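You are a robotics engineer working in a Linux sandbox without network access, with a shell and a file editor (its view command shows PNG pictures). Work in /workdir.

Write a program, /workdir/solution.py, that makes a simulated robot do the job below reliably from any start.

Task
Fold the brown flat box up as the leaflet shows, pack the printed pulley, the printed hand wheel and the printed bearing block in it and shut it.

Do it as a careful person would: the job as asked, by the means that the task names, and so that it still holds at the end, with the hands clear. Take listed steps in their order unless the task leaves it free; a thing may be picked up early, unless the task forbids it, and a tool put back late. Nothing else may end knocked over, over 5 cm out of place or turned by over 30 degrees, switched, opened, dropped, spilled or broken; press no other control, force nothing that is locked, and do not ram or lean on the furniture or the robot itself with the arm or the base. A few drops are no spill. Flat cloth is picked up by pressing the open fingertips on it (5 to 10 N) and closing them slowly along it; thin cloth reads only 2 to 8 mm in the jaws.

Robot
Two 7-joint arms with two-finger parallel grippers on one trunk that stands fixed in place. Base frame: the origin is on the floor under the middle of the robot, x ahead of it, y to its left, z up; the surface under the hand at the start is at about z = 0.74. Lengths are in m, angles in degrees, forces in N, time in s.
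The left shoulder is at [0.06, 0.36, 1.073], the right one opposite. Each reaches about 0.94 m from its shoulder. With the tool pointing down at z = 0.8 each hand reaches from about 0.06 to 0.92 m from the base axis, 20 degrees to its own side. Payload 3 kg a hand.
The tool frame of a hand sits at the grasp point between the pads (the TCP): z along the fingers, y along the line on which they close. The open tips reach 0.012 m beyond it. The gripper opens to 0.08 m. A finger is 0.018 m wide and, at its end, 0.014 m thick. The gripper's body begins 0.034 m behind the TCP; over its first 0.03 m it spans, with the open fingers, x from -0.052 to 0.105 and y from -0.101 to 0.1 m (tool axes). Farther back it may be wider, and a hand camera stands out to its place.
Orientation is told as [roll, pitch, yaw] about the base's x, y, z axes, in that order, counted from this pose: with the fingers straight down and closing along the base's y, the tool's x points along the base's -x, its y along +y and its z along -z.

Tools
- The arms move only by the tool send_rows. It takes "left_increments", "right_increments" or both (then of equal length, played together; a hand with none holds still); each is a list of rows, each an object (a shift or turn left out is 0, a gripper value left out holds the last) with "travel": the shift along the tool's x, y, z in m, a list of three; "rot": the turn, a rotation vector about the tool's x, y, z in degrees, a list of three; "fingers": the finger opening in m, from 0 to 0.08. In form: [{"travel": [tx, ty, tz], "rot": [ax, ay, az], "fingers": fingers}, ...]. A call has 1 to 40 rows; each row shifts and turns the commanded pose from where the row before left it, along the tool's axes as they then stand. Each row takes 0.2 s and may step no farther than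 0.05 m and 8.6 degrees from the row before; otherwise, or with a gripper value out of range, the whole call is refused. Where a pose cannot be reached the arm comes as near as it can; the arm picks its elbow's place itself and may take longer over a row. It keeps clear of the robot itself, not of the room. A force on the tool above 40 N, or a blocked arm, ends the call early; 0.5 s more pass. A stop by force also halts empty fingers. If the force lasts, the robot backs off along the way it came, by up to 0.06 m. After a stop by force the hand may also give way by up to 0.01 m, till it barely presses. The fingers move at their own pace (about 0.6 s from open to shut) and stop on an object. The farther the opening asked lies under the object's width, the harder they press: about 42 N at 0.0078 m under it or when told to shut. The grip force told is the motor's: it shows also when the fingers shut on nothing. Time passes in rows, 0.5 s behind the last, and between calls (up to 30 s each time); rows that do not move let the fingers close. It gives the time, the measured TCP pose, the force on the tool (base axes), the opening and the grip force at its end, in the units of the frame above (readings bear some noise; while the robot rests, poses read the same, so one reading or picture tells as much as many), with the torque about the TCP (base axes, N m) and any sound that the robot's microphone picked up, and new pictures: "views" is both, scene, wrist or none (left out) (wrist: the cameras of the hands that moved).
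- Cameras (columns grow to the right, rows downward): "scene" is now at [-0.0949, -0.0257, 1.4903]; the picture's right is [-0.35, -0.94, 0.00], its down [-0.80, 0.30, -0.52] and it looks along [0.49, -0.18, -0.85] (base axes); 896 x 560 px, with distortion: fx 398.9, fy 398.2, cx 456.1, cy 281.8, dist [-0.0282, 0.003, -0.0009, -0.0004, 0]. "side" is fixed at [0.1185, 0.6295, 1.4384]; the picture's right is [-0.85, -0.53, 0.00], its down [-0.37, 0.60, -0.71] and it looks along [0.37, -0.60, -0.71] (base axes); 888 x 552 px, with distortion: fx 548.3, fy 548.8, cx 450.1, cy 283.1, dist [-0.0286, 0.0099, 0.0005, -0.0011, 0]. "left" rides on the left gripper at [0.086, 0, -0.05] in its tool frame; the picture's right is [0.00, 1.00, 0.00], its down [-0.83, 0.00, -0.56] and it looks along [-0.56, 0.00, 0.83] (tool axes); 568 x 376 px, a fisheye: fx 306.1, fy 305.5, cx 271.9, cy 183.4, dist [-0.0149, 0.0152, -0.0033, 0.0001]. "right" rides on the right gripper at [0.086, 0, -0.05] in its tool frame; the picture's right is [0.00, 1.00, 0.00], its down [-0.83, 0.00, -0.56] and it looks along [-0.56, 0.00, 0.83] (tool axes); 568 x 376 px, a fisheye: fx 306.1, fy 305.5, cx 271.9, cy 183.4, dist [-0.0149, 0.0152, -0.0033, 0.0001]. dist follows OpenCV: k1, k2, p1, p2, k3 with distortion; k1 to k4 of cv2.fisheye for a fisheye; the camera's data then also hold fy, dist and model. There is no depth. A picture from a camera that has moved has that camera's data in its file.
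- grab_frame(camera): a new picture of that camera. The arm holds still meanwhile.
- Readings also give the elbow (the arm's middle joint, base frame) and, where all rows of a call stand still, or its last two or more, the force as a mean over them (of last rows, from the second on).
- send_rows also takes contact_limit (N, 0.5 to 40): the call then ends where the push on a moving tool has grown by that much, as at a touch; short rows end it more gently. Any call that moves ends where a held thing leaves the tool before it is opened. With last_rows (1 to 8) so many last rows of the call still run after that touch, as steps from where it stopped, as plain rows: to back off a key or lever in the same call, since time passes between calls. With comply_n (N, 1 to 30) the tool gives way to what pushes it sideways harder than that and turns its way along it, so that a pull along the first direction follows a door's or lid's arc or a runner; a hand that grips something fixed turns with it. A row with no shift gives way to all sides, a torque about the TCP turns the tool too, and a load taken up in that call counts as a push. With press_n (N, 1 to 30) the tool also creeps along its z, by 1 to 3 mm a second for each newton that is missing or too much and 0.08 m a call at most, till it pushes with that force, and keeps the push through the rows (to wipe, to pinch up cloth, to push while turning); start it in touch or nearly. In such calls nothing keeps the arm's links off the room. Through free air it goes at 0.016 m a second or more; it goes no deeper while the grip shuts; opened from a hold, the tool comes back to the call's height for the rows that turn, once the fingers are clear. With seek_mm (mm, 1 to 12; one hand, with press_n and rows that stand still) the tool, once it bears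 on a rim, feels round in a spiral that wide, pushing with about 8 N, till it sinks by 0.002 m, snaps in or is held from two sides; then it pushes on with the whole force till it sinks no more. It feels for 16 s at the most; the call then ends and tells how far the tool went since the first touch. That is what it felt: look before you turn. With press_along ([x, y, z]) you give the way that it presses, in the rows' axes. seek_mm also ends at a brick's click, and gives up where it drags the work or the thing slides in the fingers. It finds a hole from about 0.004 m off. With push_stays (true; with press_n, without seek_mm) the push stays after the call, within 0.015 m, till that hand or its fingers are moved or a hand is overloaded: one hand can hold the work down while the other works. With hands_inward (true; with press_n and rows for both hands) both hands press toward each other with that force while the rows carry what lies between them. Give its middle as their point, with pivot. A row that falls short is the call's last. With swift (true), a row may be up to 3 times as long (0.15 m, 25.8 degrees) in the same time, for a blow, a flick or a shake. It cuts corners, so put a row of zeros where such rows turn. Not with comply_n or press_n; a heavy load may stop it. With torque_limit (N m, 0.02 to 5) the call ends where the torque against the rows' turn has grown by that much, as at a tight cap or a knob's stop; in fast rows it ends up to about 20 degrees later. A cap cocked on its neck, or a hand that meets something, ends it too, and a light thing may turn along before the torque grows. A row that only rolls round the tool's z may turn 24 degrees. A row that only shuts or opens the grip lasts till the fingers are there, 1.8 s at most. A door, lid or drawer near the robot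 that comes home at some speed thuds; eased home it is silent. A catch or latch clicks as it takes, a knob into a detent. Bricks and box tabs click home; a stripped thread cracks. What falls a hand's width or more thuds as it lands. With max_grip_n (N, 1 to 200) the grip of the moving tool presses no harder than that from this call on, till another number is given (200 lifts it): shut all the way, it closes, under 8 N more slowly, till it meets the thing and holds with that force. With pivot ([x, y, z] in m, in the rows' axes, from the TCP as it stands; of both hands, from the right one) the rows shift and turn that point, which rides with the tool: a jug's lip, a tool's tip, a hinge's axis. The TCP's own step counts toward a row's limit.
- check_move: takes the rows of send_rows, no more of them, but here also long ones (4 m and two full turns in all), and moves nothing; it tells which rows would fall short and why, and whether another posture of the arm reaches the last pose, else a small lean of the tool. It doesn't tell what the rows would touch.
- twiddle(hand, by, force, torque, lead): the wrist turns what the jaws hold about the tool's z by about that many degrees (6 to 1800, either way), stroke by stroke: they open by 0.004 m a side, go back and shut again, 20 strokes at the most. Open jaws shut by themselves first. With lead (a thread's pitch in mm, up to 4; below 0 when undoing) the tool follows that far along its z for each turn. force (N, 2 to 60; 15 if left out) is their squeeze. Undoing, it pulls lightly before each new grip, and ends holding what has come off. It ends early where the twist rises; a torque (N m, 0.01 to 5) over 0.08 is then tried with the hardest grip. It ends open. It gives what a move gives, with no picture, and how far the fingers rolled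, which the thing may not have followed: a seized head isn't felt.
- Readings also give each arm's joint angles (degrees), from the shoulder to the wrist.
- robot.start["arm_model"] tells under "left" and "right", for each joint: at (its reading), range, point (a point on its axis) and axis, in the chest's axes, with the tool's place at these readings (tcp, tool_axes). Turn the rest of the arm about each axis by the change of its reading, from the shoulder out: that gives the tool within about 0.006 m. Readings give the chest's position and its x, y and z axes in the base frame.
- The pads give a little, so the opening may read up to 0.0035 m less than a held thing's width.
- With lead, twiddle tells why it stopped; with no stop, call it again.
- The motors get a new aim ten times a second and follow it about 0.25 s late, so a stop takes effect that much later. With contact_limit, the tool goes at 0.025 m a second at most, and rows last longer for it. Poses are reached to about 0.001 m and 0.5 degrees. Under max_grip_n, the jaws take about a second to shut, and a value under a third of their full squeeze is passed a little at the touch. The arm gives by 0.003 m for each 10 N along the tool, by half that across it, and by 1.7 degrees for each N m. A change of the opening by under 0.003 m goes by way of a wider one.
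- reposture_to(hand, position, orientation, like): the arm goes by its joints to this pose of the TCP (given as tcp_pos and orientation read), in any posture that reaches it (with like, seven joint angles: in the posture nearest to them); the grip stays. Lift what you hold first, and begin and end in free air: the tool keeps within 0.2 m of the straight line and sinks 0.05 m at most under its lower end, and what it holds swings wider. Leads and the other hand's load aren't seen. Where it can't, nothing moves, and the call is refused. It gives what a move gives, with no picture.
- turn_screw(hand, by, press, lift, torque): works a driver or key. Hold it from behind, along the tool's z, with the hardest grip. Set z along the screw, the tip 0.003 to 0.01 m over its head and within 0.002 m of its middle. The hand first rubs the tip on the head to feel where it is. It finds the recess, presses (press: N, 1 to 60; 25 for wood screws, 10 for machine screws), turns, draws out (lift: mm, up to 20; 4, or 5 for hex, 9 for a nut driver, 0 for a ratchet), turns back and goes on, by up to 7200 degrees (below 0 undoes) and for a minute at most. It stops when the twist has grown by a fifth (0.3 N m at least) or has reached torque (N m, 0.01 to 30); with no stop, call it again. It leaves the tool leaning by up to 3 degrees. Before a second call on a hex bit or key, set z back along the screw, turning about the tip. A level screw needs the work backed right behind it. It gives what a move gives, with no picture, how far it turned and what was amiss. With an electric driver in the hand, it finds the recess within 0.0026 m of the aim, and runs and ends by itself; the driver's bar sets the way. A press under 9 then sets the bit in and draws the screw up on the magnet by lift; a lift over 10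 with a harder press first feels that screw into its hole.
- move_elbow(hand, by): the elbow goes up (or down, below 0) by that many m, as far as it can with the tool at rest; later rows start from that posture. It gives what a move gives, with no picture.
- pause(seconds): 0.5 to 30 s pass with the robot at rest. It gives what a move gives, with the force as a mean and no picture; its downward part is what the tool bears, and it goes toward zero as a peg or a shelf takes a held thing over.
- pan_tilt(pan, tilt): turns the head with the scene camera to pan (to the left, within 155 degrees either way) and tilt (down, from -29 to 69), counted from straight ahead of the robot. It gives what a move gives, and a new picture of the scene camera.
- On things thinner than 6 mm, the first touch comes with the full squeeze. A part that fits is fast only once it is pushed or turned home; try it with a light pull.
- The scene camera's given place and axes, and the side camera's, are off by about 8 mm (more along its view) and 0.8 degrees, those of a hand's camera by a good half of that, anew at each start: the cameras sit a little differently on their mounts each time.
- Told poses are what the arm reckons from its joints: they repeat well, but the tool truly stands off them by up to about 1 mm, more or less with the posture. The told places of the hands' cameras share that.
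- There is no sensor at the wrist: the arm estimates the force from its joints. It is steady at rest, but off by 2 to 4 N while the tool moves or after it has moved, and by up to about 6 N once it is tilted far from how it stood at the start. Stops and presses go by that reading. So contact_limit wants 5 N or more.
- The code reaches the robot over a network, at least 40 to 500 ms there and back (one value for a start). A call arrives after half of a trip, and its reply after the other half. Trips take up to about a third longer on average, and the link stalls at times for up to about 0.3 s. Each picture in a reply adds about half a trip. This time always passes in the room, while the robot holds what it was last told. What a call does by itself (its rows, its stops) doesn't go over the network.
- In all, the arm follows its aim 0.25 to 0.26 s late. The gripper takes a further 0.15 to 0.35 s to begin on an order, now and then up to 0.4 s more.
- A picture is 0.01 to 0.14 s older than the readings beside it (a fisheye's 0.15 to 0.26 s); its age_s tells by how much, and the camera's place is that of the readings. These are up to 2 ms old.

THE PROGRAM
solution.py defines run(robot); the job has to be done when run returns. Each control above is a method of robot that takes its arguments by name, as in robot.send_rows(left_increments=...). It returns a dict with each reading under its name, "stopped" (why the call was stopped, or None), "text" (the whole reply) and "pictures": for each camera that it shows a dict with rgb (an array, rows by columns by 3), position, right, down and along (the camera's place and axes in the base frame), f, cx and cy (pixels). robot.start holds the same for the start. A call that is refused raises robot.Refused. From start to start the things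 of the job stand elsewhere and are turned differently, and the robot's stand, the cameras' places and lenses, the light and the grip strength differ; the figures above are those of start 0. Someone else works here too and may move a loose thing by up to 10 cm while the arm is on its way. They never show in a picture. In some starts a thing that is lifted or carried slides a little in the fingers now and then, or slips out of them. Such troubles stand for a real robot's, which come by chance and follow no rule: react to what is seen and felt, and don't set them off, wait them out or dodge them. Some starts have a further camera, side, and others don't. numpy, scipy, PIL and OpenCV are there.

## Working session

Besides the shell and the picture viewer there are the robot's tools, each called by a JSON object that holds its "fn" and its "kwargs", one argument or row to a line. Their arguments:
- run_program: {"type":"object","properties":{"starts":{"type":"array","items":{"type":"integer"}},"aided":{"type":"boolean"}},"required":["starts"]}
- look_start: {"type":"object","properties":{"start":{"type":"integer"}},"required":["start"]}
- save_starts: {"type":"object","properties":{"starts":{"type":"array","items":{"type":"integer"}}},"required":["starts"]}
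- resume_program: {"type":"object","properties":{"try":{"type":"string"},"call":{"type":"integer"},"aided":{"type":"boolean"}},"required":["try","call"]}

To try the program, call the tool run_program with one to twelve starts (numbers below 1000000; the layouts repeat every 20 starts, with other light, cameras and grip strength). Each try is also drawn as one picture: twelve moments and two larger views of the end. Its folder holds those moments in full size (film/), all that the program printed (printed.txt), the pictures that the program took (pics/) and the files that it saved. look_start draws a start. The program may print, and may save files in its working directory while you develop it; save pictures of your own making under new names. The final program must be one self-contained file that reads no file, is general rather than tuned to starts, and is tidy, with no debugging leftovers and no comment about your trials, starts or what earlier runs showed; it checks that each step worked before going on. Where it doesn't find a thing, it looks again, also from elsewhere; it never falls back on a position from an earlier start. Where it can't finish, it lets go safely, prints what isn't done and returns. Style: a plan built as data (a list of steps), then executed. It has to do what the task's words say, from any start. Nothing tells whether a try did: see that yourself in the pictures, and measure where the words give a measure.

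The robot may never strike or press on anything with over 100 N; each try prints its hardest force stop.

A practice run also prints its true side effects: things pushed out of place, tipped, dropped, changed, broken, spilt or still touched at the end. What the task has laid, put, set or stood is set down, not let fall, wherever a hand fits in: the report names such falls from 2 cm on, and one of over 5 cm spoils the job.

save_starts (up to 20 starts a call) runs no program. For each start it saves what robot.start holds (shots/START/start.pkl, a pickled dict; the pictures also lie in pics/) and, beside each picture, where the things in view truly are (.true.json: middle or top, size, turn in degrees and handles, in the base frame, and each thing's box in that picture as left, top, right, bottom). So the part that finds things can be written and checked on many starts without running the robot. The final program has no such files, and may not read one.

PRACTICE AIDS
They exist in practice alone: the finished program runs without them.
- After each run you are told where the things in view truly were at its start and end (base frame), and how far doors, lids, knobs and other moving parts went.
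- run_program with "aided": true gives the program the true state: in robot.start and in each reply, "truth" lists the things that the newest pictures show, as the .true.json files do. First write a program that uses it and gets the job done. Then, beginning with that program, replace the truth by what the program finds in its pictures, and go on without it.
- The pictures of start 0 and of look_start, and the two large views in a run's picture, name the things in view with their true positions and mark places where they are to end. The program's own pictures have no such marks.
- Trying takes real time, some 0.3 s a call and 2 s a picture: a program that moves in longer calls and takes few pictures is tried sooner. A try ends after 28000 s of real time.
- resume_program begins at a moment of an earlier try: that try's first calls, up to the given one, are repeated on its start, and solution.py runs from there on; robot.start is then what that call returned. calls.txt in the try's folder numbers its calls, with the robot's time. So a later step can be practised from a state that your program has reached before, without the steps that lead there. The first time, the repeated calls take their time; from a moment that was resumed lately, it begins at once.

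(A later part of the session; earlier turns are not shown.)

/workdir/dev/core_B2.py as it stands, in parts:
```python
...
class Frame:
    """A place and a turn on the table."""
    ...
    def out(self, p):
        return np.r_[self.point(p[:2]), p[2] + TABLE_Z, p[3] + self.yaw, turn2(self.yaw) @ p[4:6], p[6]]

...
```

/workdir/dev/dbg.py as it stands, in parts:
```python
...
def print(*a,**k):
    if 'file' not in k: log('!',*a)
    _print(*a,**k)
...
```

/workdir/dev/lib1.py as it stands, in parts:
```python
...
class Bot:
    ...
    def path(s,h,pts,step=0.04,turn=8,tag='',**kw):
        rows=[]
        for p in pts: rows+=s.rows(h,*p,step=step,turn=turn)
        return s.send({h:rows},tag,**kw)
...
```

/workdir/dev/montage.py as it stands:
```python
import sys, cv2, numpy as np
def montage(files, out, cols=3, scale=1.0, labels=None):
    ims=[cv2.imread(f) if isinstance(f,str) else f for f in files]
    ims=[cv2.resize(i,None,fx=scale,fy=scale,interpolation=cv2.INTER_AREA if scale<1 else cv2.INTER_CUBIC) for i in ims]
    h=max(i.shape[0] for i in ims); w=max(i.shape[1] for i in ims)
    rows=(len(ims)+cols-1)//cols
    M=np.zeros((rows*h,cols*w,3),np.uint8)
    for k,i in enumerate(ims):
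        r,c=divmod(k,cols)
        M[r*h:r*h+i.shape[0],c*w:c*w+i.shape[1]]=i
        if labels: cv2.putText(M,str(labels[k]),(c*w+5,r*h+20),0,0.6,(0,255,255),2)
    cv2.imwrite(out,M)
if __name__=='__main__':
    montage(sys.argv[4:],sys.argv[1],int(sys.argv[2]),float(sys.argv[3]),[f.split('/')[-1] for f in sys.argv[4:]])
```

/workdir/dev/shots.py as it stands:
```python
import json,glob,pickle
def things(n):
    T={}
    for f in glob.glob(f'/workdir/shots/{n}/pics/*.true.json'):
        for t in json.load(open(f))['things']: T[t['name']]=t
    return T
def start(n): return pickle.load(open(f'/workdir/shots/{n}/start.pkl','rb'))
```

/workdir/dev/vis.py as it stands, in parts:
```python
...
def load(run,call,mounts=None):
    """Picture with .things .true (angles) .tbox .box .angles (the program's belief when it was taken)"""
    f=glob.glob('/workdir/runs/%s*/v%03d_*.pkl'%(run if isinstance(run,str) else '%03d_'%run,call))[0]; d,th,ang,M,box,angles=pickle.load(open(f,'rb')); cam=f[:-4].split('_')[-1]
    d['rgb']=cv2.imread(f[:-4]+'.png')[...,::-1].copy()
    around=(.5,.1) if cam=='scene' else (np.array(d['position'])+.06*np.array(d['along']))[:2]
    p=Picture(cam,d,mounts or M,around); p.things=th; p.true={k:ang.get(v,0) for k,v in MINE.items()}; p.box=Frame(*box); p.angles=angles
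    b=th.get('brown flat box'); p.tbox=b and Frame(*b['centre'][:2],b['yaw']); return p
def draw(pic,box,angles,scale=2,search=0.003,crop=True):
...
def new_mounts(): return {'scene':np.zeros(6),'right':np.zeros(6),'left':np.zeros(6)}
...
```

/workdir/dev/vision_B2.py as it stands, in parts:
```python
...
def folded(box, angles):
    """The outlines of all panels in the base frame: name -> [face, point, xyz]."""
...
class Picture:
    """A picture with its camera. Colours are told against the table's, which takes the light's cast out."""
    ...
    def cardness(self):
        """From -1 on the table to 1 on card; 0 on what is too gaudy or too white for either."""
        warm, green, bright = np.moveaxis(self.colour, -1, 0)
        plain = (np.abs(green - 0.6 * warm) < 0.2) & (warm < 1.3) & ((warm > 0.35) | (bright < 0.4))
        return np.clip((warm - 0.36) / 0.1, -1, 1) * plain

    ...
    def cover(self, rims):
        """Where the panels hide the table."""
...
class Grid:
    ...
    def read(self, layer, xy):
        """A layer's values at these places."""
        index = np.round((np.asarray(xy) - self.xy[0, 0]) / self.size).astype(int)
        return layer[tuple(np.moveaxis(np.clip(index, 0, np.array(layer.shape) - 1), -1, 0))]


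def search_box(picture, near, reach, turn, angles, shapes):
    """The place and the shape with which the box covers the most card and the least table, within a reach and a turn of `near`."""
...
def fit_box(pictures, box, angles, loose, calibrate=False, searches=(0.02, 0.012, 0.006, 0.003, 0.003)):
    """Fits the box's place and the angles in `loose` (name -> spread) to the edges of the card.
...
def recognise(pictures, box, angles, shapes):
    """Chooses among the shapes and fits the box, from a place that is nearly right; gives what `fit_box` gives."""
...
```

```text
truly, at the start (base frame, m): brown flat box middle [0.527, 0.221, 0.741], turned 29.0 degrees; printed pulley middle [0.451, -0.059, 0.75], turned 36.0 degrees; brown flat box inside top [0.527, 0.222, 0.743], turned 29.0 degrees; printed hand wheel middle [0.526, -0.152, 0.75], turned 12.0 degrees; printed bearing block middle [0.608, -0.09, 0.75], turned -23.0 degrees; brown flat box back wall middle [0.471, 0.323, 0.741], turned to -0.0 degrees (shut 90.0, open 0.0); brown flat box right side middle [0.626, 0.275, 0.741], turned to -0.0 degrees (shut 90.0, open 0.0); brown flat box left side middle [0.429, 0.166, 0.741], turned to 0.0 degrees (shut 90.0, open 0.0); brown flat box front wall middle [0.584, 0.118, 0.741], turned to -0.0 degrees (shut 90.0, open 0.0); brown flat box right back ear middle [0.569, 0.377, 0.741], turned to 0.0 degrees (shut 90.0, open 0.0); brown flat box wall top middle [0.598, 0.092, 0.741], turned to -0.0 degrees (shut 90.0, open 0.0); brown flat box left back ear middle [0.373, 0.269, 0.741], turned to 0.0 degrees (shut 90.0, open 0.0); brown flat box right front ear middle [0.682, 0.172, 0.741], turned to -0.0 degrees (shut 90.0, open 0.0); brown flat box left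 front ear middle [0.486, 0.064, 0.741], turned to -0.0 degrees (shut 90.0, open 0.0); brown flat box inner wall middle [0.612, 0.068, 0.741], turned to -0.0 degrees (shut 90.0, open 0.0); cloth tray middle [0.65, -0.36, 0.76], turned -90.0 degrees
truly, at the end (base frame, m): brown flat box middle [0.471, -0.011, 0.741], turned 0.0 degrees; printed pulley middle [0.431, 0.016, 0.753], turned 30.0 degrees; brown flat box inside top [0.471, -0.009, 0.743], turned 0.0 degrees; printed hand wheel middle [0.51, 0.015, 0.753], turned 7.0 degrees; printed bearing block middle [0.469, -0.041, 0.753], turned -1.0 degrees; cloth tray middle [0.65, -0.36, 0.76], turned -90.0 degrees; brown flat box wall top middle [0.471, -0.099, 0.793], turned to 86.2 degrees (shut 90.0, open 0.0); brown flat box right front ear middle [0.528, -0.1, 0.767], turned to 89.6 degrees (shut 90.0, open 0.0); brown flat box front wall middle [0.47, -0.103, 0.767], turned to 89.5 degrees (shut 90.0, open 0.0); brown flat box inner wall middle [0.471, -0.095, 0.768], turned to 93.0 degrees (shut 90.0, open 0.0); brown flat box lid flap middle [0.471, -0.091, 0.765], turned to 86.1 degrees (shut 90.0, open 0.0); brown flat box left front ear middle [0.413, -0.099, 0.767], turned to 89.6 degrees (shut 90.0, open 0.0); brown flat box right side middle [0.558, -0.011, 0.767], turned to 89.6 degrees (shut 90.0, open 0.0); brown flat box right lid wing middle [0.552, -0.007, 0.769], turned to 92.7 degrees (shut 90.0, open 0.0); brown flat box lid middle [0.471, -0.004, 0.789], turned to 93.8 degrees (shut 90.0, open 0.0); brown flat box left lid wing middle [0.39, -0.006, 0.769], turned to 92.4 degrees (shut 90.0, open 0.0)
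truly, parts that move: brown flat box back wall turns from 90 (shut) to 0 (open) degrees: -0 at the start, -1.7 to 90.5 on the way, 88.3 at the end; brown flat box right side turns from 90 (shut) to 0 (open) degrees: -0 at the start, -0 to 138.8 on the way, 89.6 at the end; brown flat box left side turns from 90 (shut) to 0 (open) degrees: 0 at the start, 0 to 137.1 on the way, 89 at the end; brown flat box front wall turns from 90 (shut) to 0 (open) degrees: -0 at the start, -0.9 to 91.5 on the way, 89.5 at the end; brown flat box right back ear turns from 90 (shut) to 0 (open) degrees: 0 at the start, -8.7 to 150.9 on the way, 90.3 at the end; brown flat box wall top turns from 90 (shut) to 0 (open) degrees: -0 at the start, -1 to 86.7 on the way, 86.2 at the end; brown flat box left back ear turns from 90 (shut) to 0 (open) degrees: 0 at the start, -5.1 to 150.2 on the way, 90.3 at the end; brown flat box right front ear turns from 90 (shut) to 0 (open) degrees: -0 at the start, -8.7 to 150.8 on the way, 89.6 at the end
fold the far side up: the rim of a panel was not felt
fold the far side up: the rim of a panel was not felt
The box is folded, packed and shut.

start 257: the program ran to its end; ended at 1131 s after 574 calls; force stops 0; side effects: none; picture: runs/067_start257/film.png
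truly, at the start (base frame, m): brown flat box middle [0.541, 0.046, 0.741], turned -6.0 degrees; printed pulley middle [0.488, -0.195, 0.75], turned 79.0 degrees; brown flat box inside top [0.541, 0.048, 0.743], turned -6.0 degrees; printed hand wheel middle [0.329, -0.038, 0.75], turned 79.0 degrees; printed bearing block middle [0.318, -0.224, 0.75], turned -141.0 degrees; brown flat box inner wall middle [0.522, -0.127, 0.741], turned to 0.0 degrees (shut 90.0, open 0.0); brown flat box wall top middle [0.525, -0.099, 0.741], turned to -0.0 degrees (shut 90.0, open 0.0); box leaflet middle [0.818, 0.159, 0.873], turned -97.0 degrees; brown flat box front wall middle [0.528, -0.07, 0.741], turned to -0.0 degrees (shut 90.0, open 0.0); brown flat box left front ear middle [0.417, -0.058, 0.741], turned to -0.0 degrees (shut 90.0, open 0.0); brown flat box right back ear middle [0.665, 0.15, 0.741], turned to 0.0 degrees (shut 90.0, open 0.0); brown flat box right lid wing middle [0.668, 0.266, 0.741], turned to 0.0 degrees (shut 90.0, open 0.0); brown flat box right front ear middle [0.64, -0.083, 0.741], turned to -0.0 degrees (shut 90.0, open 0.0); cloth tray middle [0.55, -0.41, 0.76], turned -90.0 degrees; brown flat box back wall middle [0.554, 0.163, 0.741], turned to -0.0 degrees (shut 90.0, open 0.0); brown flat box lid middle [0.566, 0.274, 0.741], turned to 0.0 degrees (shut 90.0, open 0.0)
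truly, at the end (base frame, m): brown flat box middle [0.469, -0.07, 0.741], turned 0.0 degrees; printed pulley middle [0.426, -0.045, 0.753], turned 74.0 degrees; brown flat box inside top [0.469, -0.068, 0.743], turned 0.0 degrees; printed hand wheel middle [0.507, -0.046, 0.753], turned 74.0 degrees; printed bearing block middle [0.467, -0.102, 0.753], turned -179.0 degrees; brown flat box wall top middle [0.469, -0.159, 0.793], turned to 88.6 degrees (shut 90.0, open 0.0); cloth tray middle [0.55, -0.41, 0.76], turned -90.0 degrees; brown flat box right front ear middle [0.527, -0.159, 0.767], turned to 89.6 degrees (shut 90.0, open 0.0); brown flat box front wall middle [0.469, -0.162, 0.767], turned to 89.4 degrees (shut 90.0, open 0.0); brown flat box inner wall middle [0.469, -0.155, 0.768], turned to 90.6 degrees (shut 90.0, open 0.0); brown flat box lid flap middle [0.469, -0.151, 0.765], turned to 85.7 degrees (shut 90.0, open 0.0); brown flat box left front ear middle [0.412, -0.159, 0.767], turned to 89.6 degrees (shut 90.0, open 0.0); brown flat box right side middle [0.556, -0.07, 0.767], turned to 89.6 degrees (shut 90.0, open 0.0); brown flat box right lid wing middle [0.55, -0.066, 0.769], turned to 93.4 degrees (shut 90.0, open 0.0); brown flat box lid middle [0.469, -0.063, 0.789], turned to 94.1 degrees (shut 90.0, open 0.0); brown flat box left lid wing middle [0.388, -0.066, 0.769], turned to 91.9 degrees (shut 90.0, open 0.0)
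truly, parts that move: brown flat box inner wall turns from 90 (shut) to 0 (open) degrees: 0 at the start, -0.5 to 108.4 on the way, 90.6 at the end; brown flat box wall top turns from 90 (shut) to 0 (open) degrees: -0 at the start, -0.8 to 98.4 on the way, 88.6 at the end; brown flat box front wall turns from 90 (shut) to 0 (open) degrees: -0 at the start, -0 to 91.4 on the way, 89.4 at the end; brown flat box left front ear turns from 90 (shut) to 0 (open) degrees: -0 at the start, -14.3 to 151.4 on the way, 89.6 at the end; brown flat box right back ear turns from 90 (shut) to 0 (open) degrees: 0 at the start, -8 to 149.8 on the way, 89.5 at the end; brown flat box right lid wing turns from 90 (shut) to 0 (open) degrees: 0 at the start, 0 to 158.1 on the way, 93.4 at the end; brown flat box right front ear turns from 90 (shut) to 0 (open) degrees: -0 at the start, -8 to 151.5 on the way, 89.6 at the end; brown flat box back wall turns from 90 (shut) to 0 (open) degrees: -0 at the start, -1.8 to 90.5 on the way, 88.1 at the end
The box is folded, packed and shut.

start 259: the program ran to its end; ended at 1194 s after 568 calls; force stops 0; side effects: none; picture: runs/067_start259/film.png
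truly, at the start (base frame, m): brown flat box middle [0.47, 0.148, 0.741], turned 5.0 degrees; printed pulley middle [0.408, -0.113, 0.75], turned 156.0 degrees; brown flat box inside top [0.47, 0.149, 0.743], turned 5.0 degrees; printed hand wheel middle [0.658, -0.159, 0.75], turned -15.0 degrees; printed bearing block middle [0.673, -0.05, 0.75], turned 145.0 degrees; cloth tray middle [0.6, -0.36, 0.76], turned -90.0 degrees; brown flat box inner wall middle [0.484, -0.026, 0.741], turned to 0.0 degrees (shut 90.0, open 0.0); brown flat box wall top middle [0.482, 0.002, 0.741], turned to -0.0 degrees (shut 90.0, open 0.0); brown flat box right back ear middle [0.573, 0.273, 0.741], turned to 0.0 degrees (shut 90.0, open 0.0); box leaflet middle [0.799, 0.336, 0.873], turned -90.0 degrees; brown flat box right side middle [0.582, 0.157, 0.741], turned to 0.0 degrees (shut 90.0, open 0.0); brown flat box right front ear middle [0.591, 0.039, 0.741], turned to -0.0 degrees (shut 90.0, open 0.0); brown flat box front wall middle [0.479, 0.031, 0.741], turned to -0.0 degrees (shut 90.0, open 0.0); brown flat box back wall middle [0.461, 0.265, 0.741], turned to -0.0 degrees (shut 90.0, open 0.0); brown flat box right lid wing middle [0.554, 0.388, 0.741], turned to 0.0 degrees (shut 90.0, open 0.0); brown flat box left front ear middle [0.368, 0.022, 0.741], turned to -0.0 degrees (shut 90.0, open 0.0)
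truly, at the end (base frame, m): brown flat box middle [0.472, -0.011, 0.741], turned -1.0 degrees; printed pulley middle [0.431, 0.015, 0.753], turned 155.0 degrees; brown flat box inside top [0.472, -0.009, 0.743], turned -1.0 degrees; printed hand wheel middle [0.511, 0.014, 0.753], turned -15.0 degrees; printed bearing block middle [0.468, -0.042, 0.753], turned 179.0 degrees; cloth tray middle [0.6, -0.36, 0.76], turned -90.0 degrees; brown flat box wall top middle [0.472, -0.1, 0.793], turned to 89.3 degrees (shut 90.0, open 0.0); brown flat box right front ear middle [0.529, -0.1, 0.767], turned to 89.6 degrees (shut 90.0, open 0.0); brown flat box front wall middle [0.472, -0.103, 0.767], turned to 89.4 degrees (shut 90.0, open 0.0); brown flat box inner wall middle [0.472, -0.096, 0.767], turned to 89.9 degrees (shut 90.0, open 0.0); brown flat box lid flap middle [0.472, -0.091, 0.765], turned to 85.7 degrees (shut 90.0, open 0.0); brown flat box left front ear middle [0.414, -0.099, 0.767], turned to 89.6 degrees (shut 90.0, open 0.0); box leaflet middle [0.799, 0.336, 0.873], turned -90.0 degrees; brown flat box right side middle [0.559, -0.012, 0.767], turned to 89.6 degrees (shut 90.0, open 0.0); brown flat box right lid wing middle [0.553, -0.008, 0.769], turned to 93.9 degrees (shut 90.0, open 0.0); brown flat box lid middle [0.472, -0.004, 0.789], turned to 94.1 degrees (shut 90.0, open 0.0)
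truly, parts that move: brown flat box inner wall turns from 90 (shut) to 0 (open) degrees: 0 at the start, -0.6 to 107.6 on the way, 89.9 at the end; brown flat box wall top turns from 90 (shut) to 0 (open) degrees: -0 at the start, -0.9 to 98.3 on the way, 89.3 at the end; brown flat box right back ear turns from 90 (shut) to 0 (open) degrees: 0 at the start, -10.2 to 152.4 on the way, 90 at the end; brown flat box right side turns from 90 (shut) to 0 (open) degrees: 0 at the start, 0 to 139.5 on the way, 89.6 at the end; brown flat box right front ear turns from 90 (shut) to 0 (open) degrees: -0 at the start, -10.2 to 150.1 on the way, 89.6 at the end; brown flat box front wall turns from 90 (shut) to 0 (open) degrees: -0 at the start, -3.4 to 91.8 on the way, 89.4 at the end; brown flat box back wall turns from 90 (shut) to 0 (open) degrees: -0 at the start, -0.6 to 90.5 on the way, 88 at the end; brown flat box right lid wing turns from 90 (shut) to 0 (open) degrees: 0 at the start, 0 to 158.9 on the way, 93.9 at the end
The box is folded, packed and shut.

start 260: the program ran to its end; ended at 1087 s after 594 calls; force stops 0; side effects: none; picture: runs/067_start260/film.png
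truly, at the start (base frame, m): brown flat box middle [0.352, 0.003, 0.741], turned 2.0 degrees; printed pulley middle [0.533, -0.24, 0.75], turned 66.0 degrees; brown flat box inside top [0.352, 0.004, 0.743], turned 2.0 degrees; printed hand wheel middle [0.552, -0.126, 0.75], turned -145.0 degrees; printed bearing block middle [0.328, -0.26, 0.75], turned 156.0 degrees; brown flat box right back ear middle [0.46, 0.123, 0.741], turned to 0.0 degrees (shut 90.0, open 0.0); brown flat box right side middle [0.464, 0.007, 0.741], turned to 0.0 degrees (shut 90.0, open 0.0); cloth tray middle [0.5, -0.51, 0.76], turned -90.0 degrees; brown flat box back wall middle [0.348, 0.12, 0.741], turned to -0.0 degrees (shut 90.0, open 0.0); box leaflet middle [0.743, 0.057, 0.873], turned -101.0 degrees; brown flat box inner wall middle [0.358, -0.172, 0.741], turned to 0.0 degrees (shut 90.0, open 0.0); brown flat box right lid wing middle [0.446, 0.239, 0.741], turned to 0.0 degrees (shut 90.0, open 0.0); brown flat box right front ear middle [0.468, -0.111, 0.741], turned to -0.0 degrees (shut 90.0, open 0.0); brown flat box wall top middle [0.357, -0.143, 0.741], turned to -0.0 degrees (shut 90.0, open 0.0); brown flat box lid middle [0.344, 0.232, 0.741], turned to 0.0 degrees (shut 90.0, open 0.0); brown flat box front wall middle [0.356, -0.114, 0.741], turned to -0.0 degrees (shut 90.0, open 0.0)
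truly, at the end (base frame, m): brown flat box middle [0.473, -0.073, 0.741], turned 0.0 degrees; printed pulley middle [0.433, -0.047, 0.753], turned 67.0 degrees; brown flat box inside top [0.473, -0.071, 0.743], turned 0.0 degrees; printed hand wheel middle [0.512, -0.048, 0.753], turned -144.0 degrees; printed bearing block middle [0.469, -0.103, 0.753], turned -180.0 degrees; brown flat box wall top middle [0.473, -0.162, 0.793], turned to 87.5 degrees (shut 90.0, open 0.0); brown flat box right front ear middle [0.53, -0.161, 0.767], turned to 89.6 degrees (shut 90.0, open 0.0); brown flat box front wall middle [0.473, -0.165, 0.767], turned to 89.4 degrees (shut 90.0, open 0.0); brown flat box inner wall middle [0.473, -0.158, 0.768], turned to 91.7 degrees (shut 90.0, open 0.0); brown flat box lid flap middle [0.473, -0.154, 0.765], turned to 86.1 degrees (shut 90.0, open 0.0); brown flat box left front ear middle [0.415, -0.162, 0.767], turned to 89.6 degrees (shut 90.0, open 0.0); brown flat box right side middle [0.559, -0.073, 0.767], turned to 89.6 degrees (shut 90.0, open 0.0); brown flat box lid middle [0.473, -0.067, 0.789], turned to 93.8 degrees (shut 90.0, open 0.0); brown flat box right lid wing middle [0.554, -0.069, 0.769], turned to 92.4 degrees (shut 90.0, open 0.0); cloth tray middle [0.5, -0.51, 0.76], turned -90.0 degrees; brown flat box left lid wing middle [0.392, -0.069, 0.769], turned to 93.6 degrees (shut 90.0, open 0.0)
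truly, parts that move: brown flat box right back ear turns from 90 (shut) to 0 (open) degrees: 0 at the start, -17.9 to 151.5 on the way, 90.3 at the end; brown flat box right side turns from 90 (shut) to 0 (open) degrees: 0 at the start, -0.1 to 142.6 on the way, 89.6 at the end; brown flat box back wall turns from 90 (shut) to 0 (open) degrees: -0 at the start, -0.4 to 90.5 on the way, 88.4 at the end; brown flat box inner wall turns from 90 (shut) to 0 (open) degrees: 0 at the start, -0.7 to 109.9 on the way, 91.7 at the end; brown flat box right lid wing turns from 90 (shut) to 0 (open) degrees: 0 at the start, 0 to 156.7 on the way, 92.4 at the end; brown flat box right front ear turns from 90 (shut) to 0 (open) degrees: -0 at the start, -17.9 to 149.8 on the way, 89.6 at the end; brown flat box wall top turns from 90 (shut) to 0 (open) degrees: -0 at the start, -1 to 98.3 on the way, 87.5 at the end; brown flat box lid turns from 90 (shut) to 0 (open) degrees: 0 at the start, -2 to 93.8 on the way, 93.8 at the end
The box is folded, packed and shut.
```

```bash
cd /workdir; ls runs/067_start255 runs/067_start255/film; ls runs/067_start255/pics | head -20; grep -n -i 'stop' runs/067_start243/calls.txt | head; python3 - <<'P'
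import cv2,glob,numpy as np
im=cv2.imread('runs/067_start255/film.png'); print(im.shape)
P
```

```text
runs/067_start255:
calls.txt
film
film.png
pics
printed.txt
solution.py

runs/067_start255/film:
00_0s.png
01_129s.png
02_323s.png
03_457s.png
04_625s.png
05_721s.png
06_822s.png
07_918s.png
08_1010s.png
09_1068s.png
10_1091s.png
11_1176s.png
000_left.json
000_left.png
000_right.json
000_right.png
000_scene.json
000_scene.png
000_side.json
000_side.png
005_scene.json
005_scene.png
006_scene.json
006_scene.png
010_right.json
010_right.png
013_right.json
013_right.png
017_right.json
017_right.png
021_scene.json
021_scene.png
(1000, 1280, 3)
```

View /workdir/runs/067_start255/film.png

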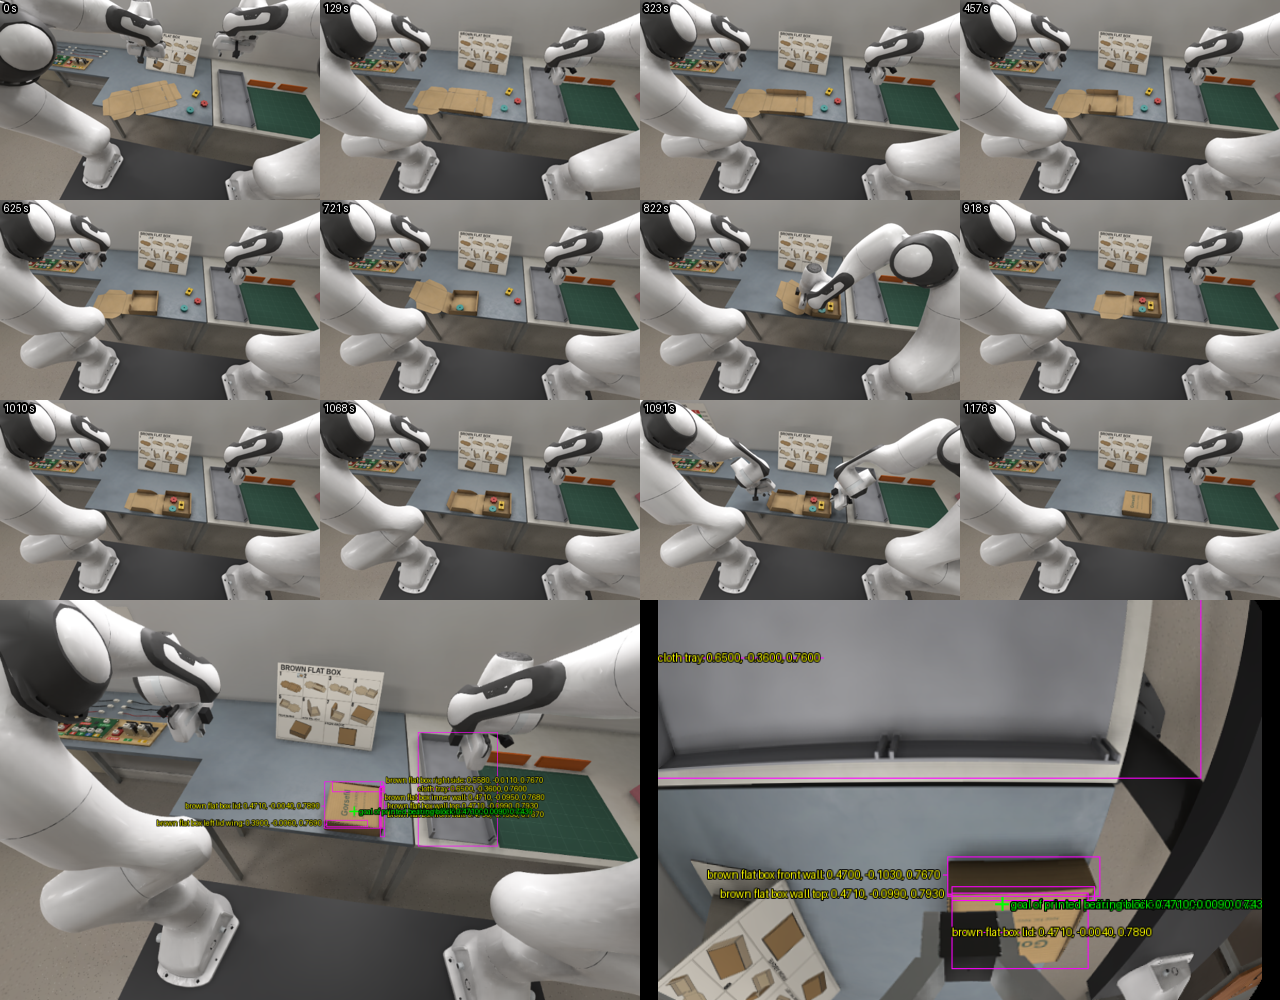

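```bash
cd /workdir; python3 - <<'P'
import cv2,glob,numpy as np,json
ims=[]
for d in sorted(glob.glob('runs/067_*')):
    f=sorted(glob.glob(d+'/pics/*_scene.png'))[-1]; im=cv2.imread(f); j=json.load(open(f[:-4]+'.json'))
    j=j.get('camera',j) if isinstance(j.get('camera'),dict) else j
    p=np.array([.47,-.04,.77])-j['position']; u=np.array([p@j['right'],p@j['down']])/(p@j['along'])*j['f']+[j['cx'],j['cy']]
    x,y=u.astype(int); c=cv2.resize(im[y-60:y+60,x-80:x+80],None,fx=2,fy=2,interpolation=cv2.INTER_CUBIC); cv2.putText(c,d[-3:],(4,18),0,.6,(0,0,255),2); ims.append(c)
cv2.imwrite('/tmp/a.png',np.vstack([np.hstack(ims[i:i+4]) for i in(0,4,8)]))
P
sed -n 75,185p runs/067_start255/calls.txt | awk '{printf "%s:%s:%s ",$1,$2,substr($4,1,4)}'; echo; head -3 runs/067_start243/calls.txt; awk 'NR>1{d=$2-p; if(d>7) printf "%s:%.0f:%s(%.0f) ",$1,$2,substr($4,1,4),d} {p=$2}' runs/067_start243/calls.txt; ls runs/067_start243/film
```

```text
75:141.5:repo 76:141.7:grab 77:146.1:send 78:146.2:grab 79:147.2:send 80:148.8:send 81:149.7:send 82:150.6:send 83:151.5:send 84:152.5:send 85:154.2:send 86:155.8:send 87:156.7:send 88:158.0:send 89:159.2:send 90:160.7:send 91:161.8:send 92:166.5:send 93:167.5:send 94:168.8:send 95:169.9:send 96:171.3:send 97:172.4:send 98:173.5:send 99:176.8:send 100:179.4:paus 101:180.3:send 102:181.5:send 103:182.8:send 104:188.3:send 105:189.2:send 106:190.1:send 107:199.7:paus 108:200.8:send 109:203.9:send 110:208.1:send 111:209.7:repo 112:211.2:repo 113:211.4:grab 114:215.4:send 115:216.6:paus 116:216.7:grab 117:220.3:send 118:221.8:repo 119:221.9:grab 120:226.3:send 121:226.4:grab 122:227.4:send 123:229.1:send 124:230.0:send 125:230.8:send 126:231.9:send 127:233.6:send 128:234.8:send 129:235.7:send 130:237.0:send 131:238.2:send 132:239.7:send 133:240.8:send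 134:241.8:send 135:242.9:send 136:244.0:send 137:245.1:send 138:246.1:send 139:248.6:send 140:252.3:send 141:253.9:repo 142:255.2:repo 143:255.3:grab 144:259.6:send 145:260.8:paus 146:260.9:grab 147:264.5:send 148:265.7:repo 149:265.9:grab 150:270.3:send 151:270.4:grab 152:271.6:send 153:273.3:send 154:274.2:send 155:275.0:send 156:276.2:send 157:277.9:send 158:279.4:send 159:280.2:send 160:281.5:send 161:282.8:send 162:284.2:send 163:285.3:send 164:286.4:send 165:287.4:send 166:288.5:send 167:289.6:send 168:290.6:send 169:293.2:send 170:297.5:send 171:299.2:repo 172:301.0:repo 173:301.2:grab 174:305.4:send 175:306.6:paus 176:306.8:grab 177:310.3:send 178:310.5:grab 179:311.9:send 180:313.6:repo 181:313.8:grab 182:317.6:send 183:318.8:paus 184:318.9:grab 185:322.5:send 
1 3.4 s send_rows
2 5.8 s reposture_to
3 7.6 s reposture_to
49:104:paus(10) 118:249:paus(10) 248:556:send(8) 319:722:paus(9) 404:917:paus(9) 552:1251:paus(9) 00_0s.png
01_77s.png
02_293s.png
03_441s.png
04_617s.png
05_781s.png
06_900s.png
07_999s.png
08_1101s.png
09_1138s.png
10_1291s.png
11_1321s.png
```

View /tmp/a.png

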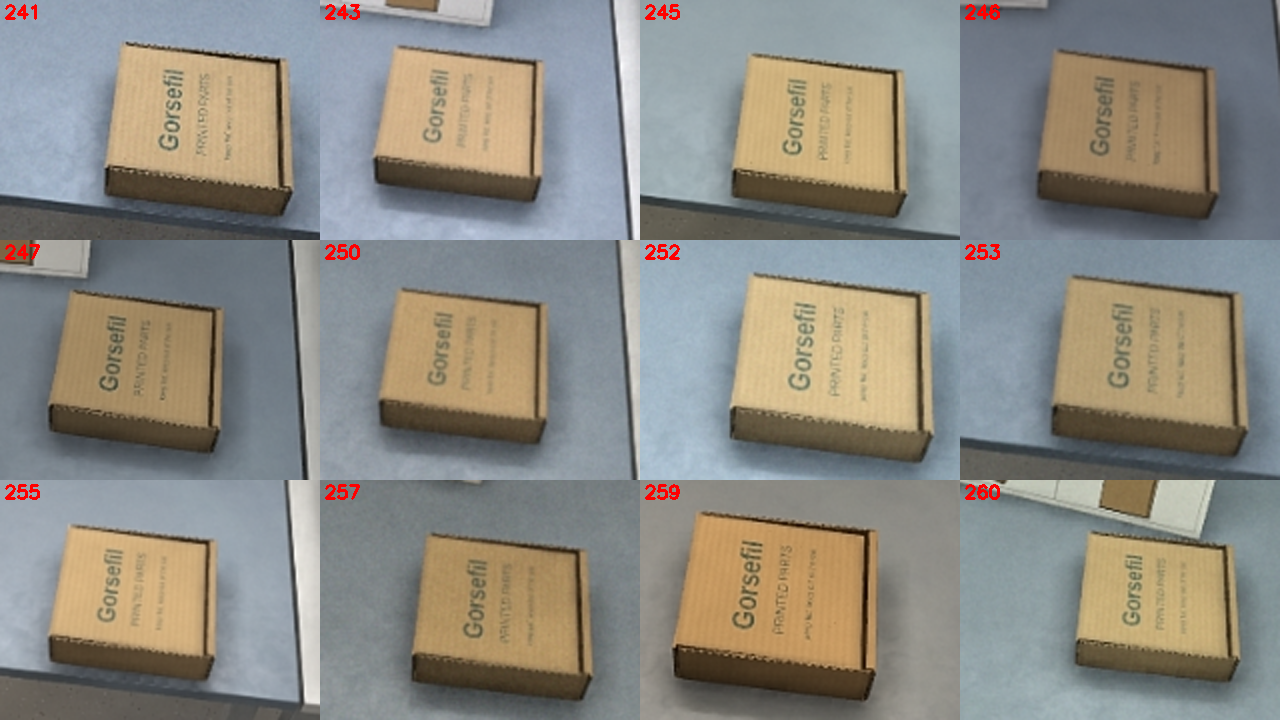

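```bash
cd /workdir; ls runs/067_start255/pics | grep png | tr '\n' ' ' | cut -c1-700; echo; cat runs/067_start255/pics/006_scene.json | cut -c1-900; cat > /tmp/rp.py <<'P'
import sys,re,os; sys.path.insert(0,'/workdir/dev')
exec(open('/workdir/dev/vis.py').read())
def pics(run): return sorted((int(os.path.basename(f)[:3]),os.path.basename(f)[4:-4],f) for f in glob.glob('/workdir/runs/%s/pics/*.png'%run))
def pic(f,M):
    d=json.load(open(f[:-4]+'.json')); cam=os.path.basename(f)[4:-4]; d['rgb']=cv2.imread(f)[...,::-1].copy()
    return Picture(cam,d,M,(.5,.1) if cam=='scene' else (np.array(d['position'])+.06*np.array(d['along']))[:2])
P
```

```text
000_left.png 000_right.png 000_scene.png 000_side.png 005_scene.png 006_scene.png 010_right.png 013_right.png 017_right.png 021_scene.png 023_scene.png 066_scene.png 069_right.png 074_scene.png 076_scene.png 087_scene.png 090_right.png 094_scene.png 096_scene.png 137_scene.png 140_right.png 143_scene.png 145_scene.png 169_scene.png 172_right.png 175_scene.png 177_scene.png 201_scene.png 204_right.png 206_scene.png 209_scene.png 212_right.png 214_scene.png 217_scene.png 231_scene.png 234_right.png 236_scene.png 239_scene.png 253_scene.png 256_right.png 258_scene.png 261_scene.png 275_scene.png 278_right.png 280_scene.png 283_scene.png 297_scene.png 300_right.png 302_scene.png 304_scene.png 32

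{"position": [-0.0833, 0.0115, 1.4992], "right": [0.1416, -0.9899, 0.0], "down": [-0.7802, -0.1116, -0.6155], "along": [0.6093, 0.0872, -0.7881], "f": 372.8, "cx": 456.1, "cy": 281.8, "fy": 372.1, "dist": [-0.0282, 0.003, -0.0009, -0.0004, 0], "model": "radial", "age_s": 0.025}
```

```bash
cd /workdir; cat > /tmp/rp2.py <<'P'
exec(open('/tmp/rp.py').read())
P={n:f for n,c,f in pics('067_start255')}; M=new_mounts()
def scan(sc,near,reach,turn,A,shapes,cal=False):
    box,shape=search_box(sc,near,reach,turn,A,shapes); print('  search',box.xy.round(3),box.yaw,shape)
    box,_,_=fit_box([sc],box,{**A,**shape},dict.fromkeys(shape,12),cal,(0.03,0.02,0.012,0.006))
    return recognise([sc],box,A,shapes)
sc=pic(P[6],M); box,_,sh=scan(sc,Frame(.55,.1,0),.5,180,{},[{}],True)
box,_,sh=fit_box([sc]+[pic(P[n],M) for n in(10,13,17)],box,{},{},True); print(box.xy,box.yaw,sh)
A={'near side':82}; box=Frame(.48,.15,0); ims=[]
for s,r in((87,90),(137,140),(169,172),(201,204)):
    shapes=[{'far side':a} for a in sorted(range(0,111,10),key=lambda a:abs(a-86))] if s>87 else [{}]
    sc,ri=pic(P[s],M),pic(P[r],M); b,an,sh=scan(sc,box,.15,25,A,shapes); print(s,b.xy.round(3),round(b.yaw,1),an,sh)
    box,A,sh=recognise([sc,ri],b,A,shapes); print('   ',box.xy.round(3),round(box.yaw,1),A,sh)
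    if s in(137,201): ims+=[draw(sc,box,A,3),draw(ri,box,A,1,crop=False)]
H=376; ims=[cv2.resize(i,None,fx=H/i.shape[0],fy=H/i.shape[0])[:H] for i in ims]; rows=[np.hstack(ims[:2]),np.hstack(ims[2:])]; W=min(r.shape[1] for r in rows)
cv2.imwrite('/tmp/a.png',np.vstack([r[:,:W] for r in rows]))
P
python3 /tmp/rp2.py
```

```text
  search [0.526 0.226] 30.0 {}
[0.52696642 0.22080733] 29.15928518082727 0.9041394335511983
  search [0.462 0.222] 0.0 {}
87 [0.462 0.222] -0.1 {'near side': np.float64(81.75409203794196)} 0.9696969696969697
    [0.462 0.222] 0.1 {'near side': np.float64(81.3376750043198)} 0.9644549763033176
  search [0.456 0.228] 5.109839621243241 {'far side': 0}
137 [0.457 0.223] 4.1 {'near side': np.float64(81.18850846628341), 'far side': np.float64(85.09138595844486)} 0.9263392857142857
    [0.456 0.223] 4.3 {'near side': np.float64(81.22683496876114), 'far side': np.float64(-1.8921890111422779)} 0.9001189060642093
  search [0.456 0.223] 4.255118532139803 {'far side': 90}
169 [0.456 0.221] 4.0 {'near side': np.float64(81.02886798035507), 'far side': np.float64(85.11755481416604)} 0.9328859060402684
    [0.455 0.221] 4.2 {'near side': np.float64(81.26550782012811), 'far side': np.float64(-1.3969287684996161)} 0.9048751486325802
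  search [0.455 0.221] 4.208247190721978 {'far side': 90}
201 [0.456 0.219] 4.0 {'near side': np.float64(81.1165926961268), 'far side': np.float64(85.10467385173034)} 0.9394618834080718
    [0.456 0.219] 4.2 {'near side': np.float64(81.14655255220772), 'far side': np.float64(83.73640100317364)} 0.9339045287637698
```

View /tmp/a.png

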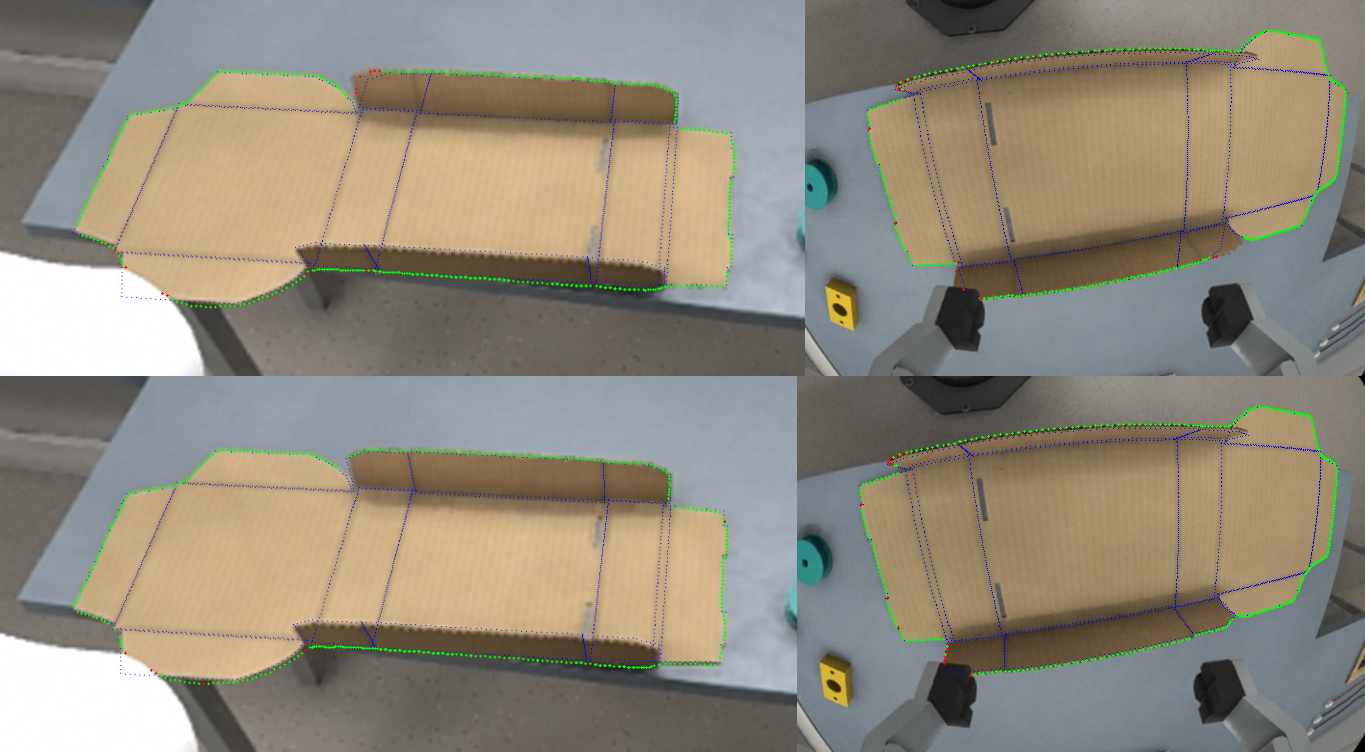

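```bash
cd /workdir; cat > /tmp/rp3.py <<'P'
exec(open('/tmp/rp2.py').read().split("A={'near side'")[0])
A={'near side':81.3}
for s,r,b in((87,90,Frame(.462,.222,0)),(137,140,Frame(.457,.223,4.1)),(169,172,Frame(.456,.221,4)),(201,204,Frame(.456,.219,4))):
    ps=[pic(P[s],M),pic(P[r],M)]; cards=[p.cardness() for p in ps]
    sc=lambda a:sum((p.cover(folded(b,{**A,'far side':a}))*c).sum() for p,c in zip(ps,cards))
    S={a:sc(a) for a in (0,5,10,20,70,75,80,82,84,85,86,88,90,95)}; m=max(S.values()); print(s,' '.join('%d:%.0f'%(a,v-m) for a,v in S.items()))
    for step in (10,5):
        shapes=[{'far side':a} for a in sorted(range(0,111,step),key=lambda a:abs(a-86))]
        t=time.time(); bb,an,sh=scan(ps[0],b,.15,25,A,shapes); bb,an,sh=recognise(ps,bb,A,shapes); print('   step',step,round(an['far side']),round(sh,3),'%.1fs'%(time.time()-t))
P
OMP_NUM_THREADS=1 python3 /tmp/rp3.py | grep -v search
```

```text
[0.52696642 0.22080733] 29.15928518082727 0.9041394335511983
87 0:0 5:-779 10:-1484 20:-2709 70:-2906 75:-2242 80:-1416 82:-1047 84:-686 85:-593 86:-601 88:-767 90:-1038 95:-1907
   step 10 0 0.964 0.6s
   step 5 0 0.964 0.9s
137 0:-795 5:-1438 10:-2045 20:-3102 70:-2630 75:-1910 80:-1071 82:-705 84:-311 85:-130 86:0 88:-174 90:-553 95:-1647
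   step 10 -2 0.9 0.6s
   step 5 84 0.927 1.1s
169 0:-668 5:-1323 10:-1960 20:-3019 70:-2579 75:-1866 80:-1026 82:-654 84:-274 85:-84 86:0 88:-257 90:-668 95:-1763
   step 10 -1 0.905 0.6s
   step 5 84 0.933 0.8s
201 0:-808 5:-1438 10:-2047 20:-3089 70:-2464 75:-1754 80:-900 82:-507 84:-131 85:0 86:-3 88:-303 90:-672 95:-1774
   step 10 84 0.934 0.8s
   step 5 84 0.934 0.8s
```

```bash
cd /workdir; cat > /tmp/rp4.py <<'P'
import sys,re,os; sys.path.insert(0,'/workdir/dev')
exec(open('/workdir/dev/vis.py').read())
from multiprocessing import Pool
USUAL={'side':(86,76),'ear':(88,65),'wing':(92,83),'flap':(64,52)}
def look(sc,ri,near,A,name,step):
    usual=USUAL[name.split()[-1]][0]; shapes=[{name:a} for a in sorted(range(0,113,step),key=lambda a:abs(a-usual))]
    box,shape=search_box(sc,near,.15,25,A,shapes)
    box,_,_=fit_box([sc],box,{**A,**shape},dict.fromkeys(shape,12),False,(0.03,0.02,0.012,0.006))
    box,_,s1=recognise([sc],box,A,shapes); box,an,s2=recognise([sc,ri],box,A,shapes); return an[name],min(s1,s2)
def one(d):
    run=os.path.basename(d); log=open(d+'/log.txt').read(); out=[]
    num=lambda k:sorted(int(re.findall(r'v(\d+)_',f)[-1]) for f in glob.glob(d+'/v*_%s.png'%k)); S,R=num('scene'),num('right')
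    steps=[(int(c),n) for c,n in re.findall(r'^>c(\d+) t\d+ (.*) J1',log,re.M)]
    for (c,n),(c2,_) in zip(steps,steps[1:]):
        m=re.match(r'fold the (.*) (up|in)$',n)
        if not m: continue
        name=m.group(1)
        for end,tag in((c2,'after'),(c,'before')):
            r=max(x for x in R if x<=end); s=max(x for x in S if x<r)
            if r-s>5 or (tag=='before' and name=='near side'): continue
            sc,ri=load(run,s),load(run,r); A=dict(load(run,min(x for x in S if x>c)).angles); t=ri.true[name] if tag=='after' else 0
            if tag=='before' and A.get(name,0)>10: continue
            out.append((run[-3:],name,tag,t,*look(sc,ri,ri.tbox or ri.box,A,name,10),*look(sc,ri,ri.tbox or ri.box,A,name,4)))
    return out
with Pool(4) as P: O=sum(P.map(one,sorted(glob.glob('/workdir/runs/064_*'))+sorted(glob.glob('/workdir/runs/057_*'))),[])
print(len(O))
for tag in('after','before'):
    for kind in USUAL:
        X=np.array([o[3:] for o in O if o[2]==tag and o[1].endswith(kind)])
        print(tag,kind,len(X),'err10 %.1f/%.1f'%(np.median(abs(X[:,1]-X[:,0])),abs(X[:,1]-X[:,0]).max()),'err4 %.1f/%.1f'%(np.median(abs(X[:,3]-X[:,0])),abs(X[:,3]-X[:,0]).max()),'minshare %.2f %.2f'%(X[:,2].min(),X[:,4].min()))
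for o in O:
    if max(abs(o[4]-o[3]),abs(o[6]-o[3]))>8: print(o[:3],np.round(o[3:],2))
P
time OMP_NUM_THREADS=1 python3 /tmp/rp4.py
```

```text
400
after side 50 err10 0.8/7.6 err4 0.7/7.6 minshare 0.82 0.82
after ear 96 err10 2.2/6.1 err4 1.3/6.3 minshare 0.90 0.90
after wing 44 err10 0.7/14.1 err4 0.5/1.6 minshare 0.86 0.92
after flap 22 err10 0.5/1.2 err4 0.5/1.2 minshare 0.95 0.95
before side 26 err10 0.3/1.0 err4 0.3/1.0 minshare 0.84 0.84
before ear 96 err10 1.2/90.0 err4 1.5/88.0 minshare 0.89 0.87
before wing 44 err10 0.9/3.6 err4 0.9/3.6 minshare 0.90 0.90
before flap 22 err10 1.4/11.8 err4 1.4/12.0 minshare 0.80 0.80
('120', 'near back ear', 'before') [ 0.    0.34  0.97 88.    0.96]
('122', 'near back ear', 'before') [ 0.   -3.14  0.97 88.    0.95]
('122', 'near wing', 'after') [ 92.7  104.53   0.91  92.97   0.95]
('123', 'near back ear', 'before') [ 0.   -5.45  0.97 88.    0.95]
('125', 'near back ear', 'before') [ 0.    0.23  0.95 88.    0.94]
('126', 'near back ear', 'before') [ 0.    0.43  0.95 88.    0.94]
('127', 'near back ear', 'before') [ 0.   -0.63  0.93 88.    0.93]
('128', 'near back ear', 'before') [ 0.    0.66  0.97 88.    0.96]
('129', 'near back ear', 'before') [ 0.    0.51  0.98 88.    0.96]
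('131', 'near back ear', 'before') [ 0.    0.25  0.97 88.    0.95]
('131', 'near wing', 'after') [ 91.8  105.86   0.88  91.92   0.96]
('131', 'flap', 'before') [  0.   -11.76   0.8  -12.01   0.8 ]
('132', 'near back ear', 'before') [ 0.   -3.12  0.98 88.    0.97]
('135', 'near back ear', 'before') [ 0.   -1.38  0.9  84.    0.9 ]
('135', 'near wing', 'after') [ 93.9  103.82   0.93  94.04   0.96]
('138', 'near back ear', 'before') [ 0.   -0.61  0.95 84.    0.94]
('100', 'near front ear', 'before') [ 0.   -8.76  0.89 88.    0.88]
('100', 'near back ear', 'before') [ 0.   90.    0.94 88.    0.94]
('100', 'far back ear', 'before') [ 0.   -8.04  0.94 -8.04  0.94]
('101', 'near back ear', 'before') [0.0e+00 1.0e-02 9.4e-01 8.4e+01 9.3e-01]
('101', 'near wing', 'after') [ 92.3  103.56   0.88  91.61   0.93]
('102', 'near back ear', 'before') [ 0.    0.22  0.98 84.    0.96]
('104', 'near back ear', 'before') [ 0.   -3.51  0.94 88.    0.93]
('105', 'near back ear', 'before') [ 0.   -0.86  0.98 88.    0.96]
('105', 'near wing', 'after') [ 93.1  101.82   0.93  93.42   0.95]
('106', 'near back ear', 'before') [ 0.   -0.59  0.97 88.    0.96]
('109', 'near back ear', 'before') [ 0.   -0.73  0.98 88.    0.96]
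('111', 'near back ear', 'before') [ 0.    0.23  0.97 84.    0.95]
('112', 'near back ear', 'before') [ 0.    0.46  0.96 84.    0.94]
('113', 'near back ear', 'before') [ 0.   -0.97  0.95 88.    0.93]
('113', 'near wing', 'after') [ 93.1  102.52   0.91  93.2    0.96]
('116', 'near back ear', 'before') [ 0.   -0.39  0.98 88.    0.97]
('117', 'near back ear', 'before') [ 0.   -0.5   0.98 88.    0.96]
('117', 'near wing', 'after') [ 92.4  102.48   0.86  92.55   0.96]
real	7m41.207s
user	12m35.178s
sys	0m4.278s
```

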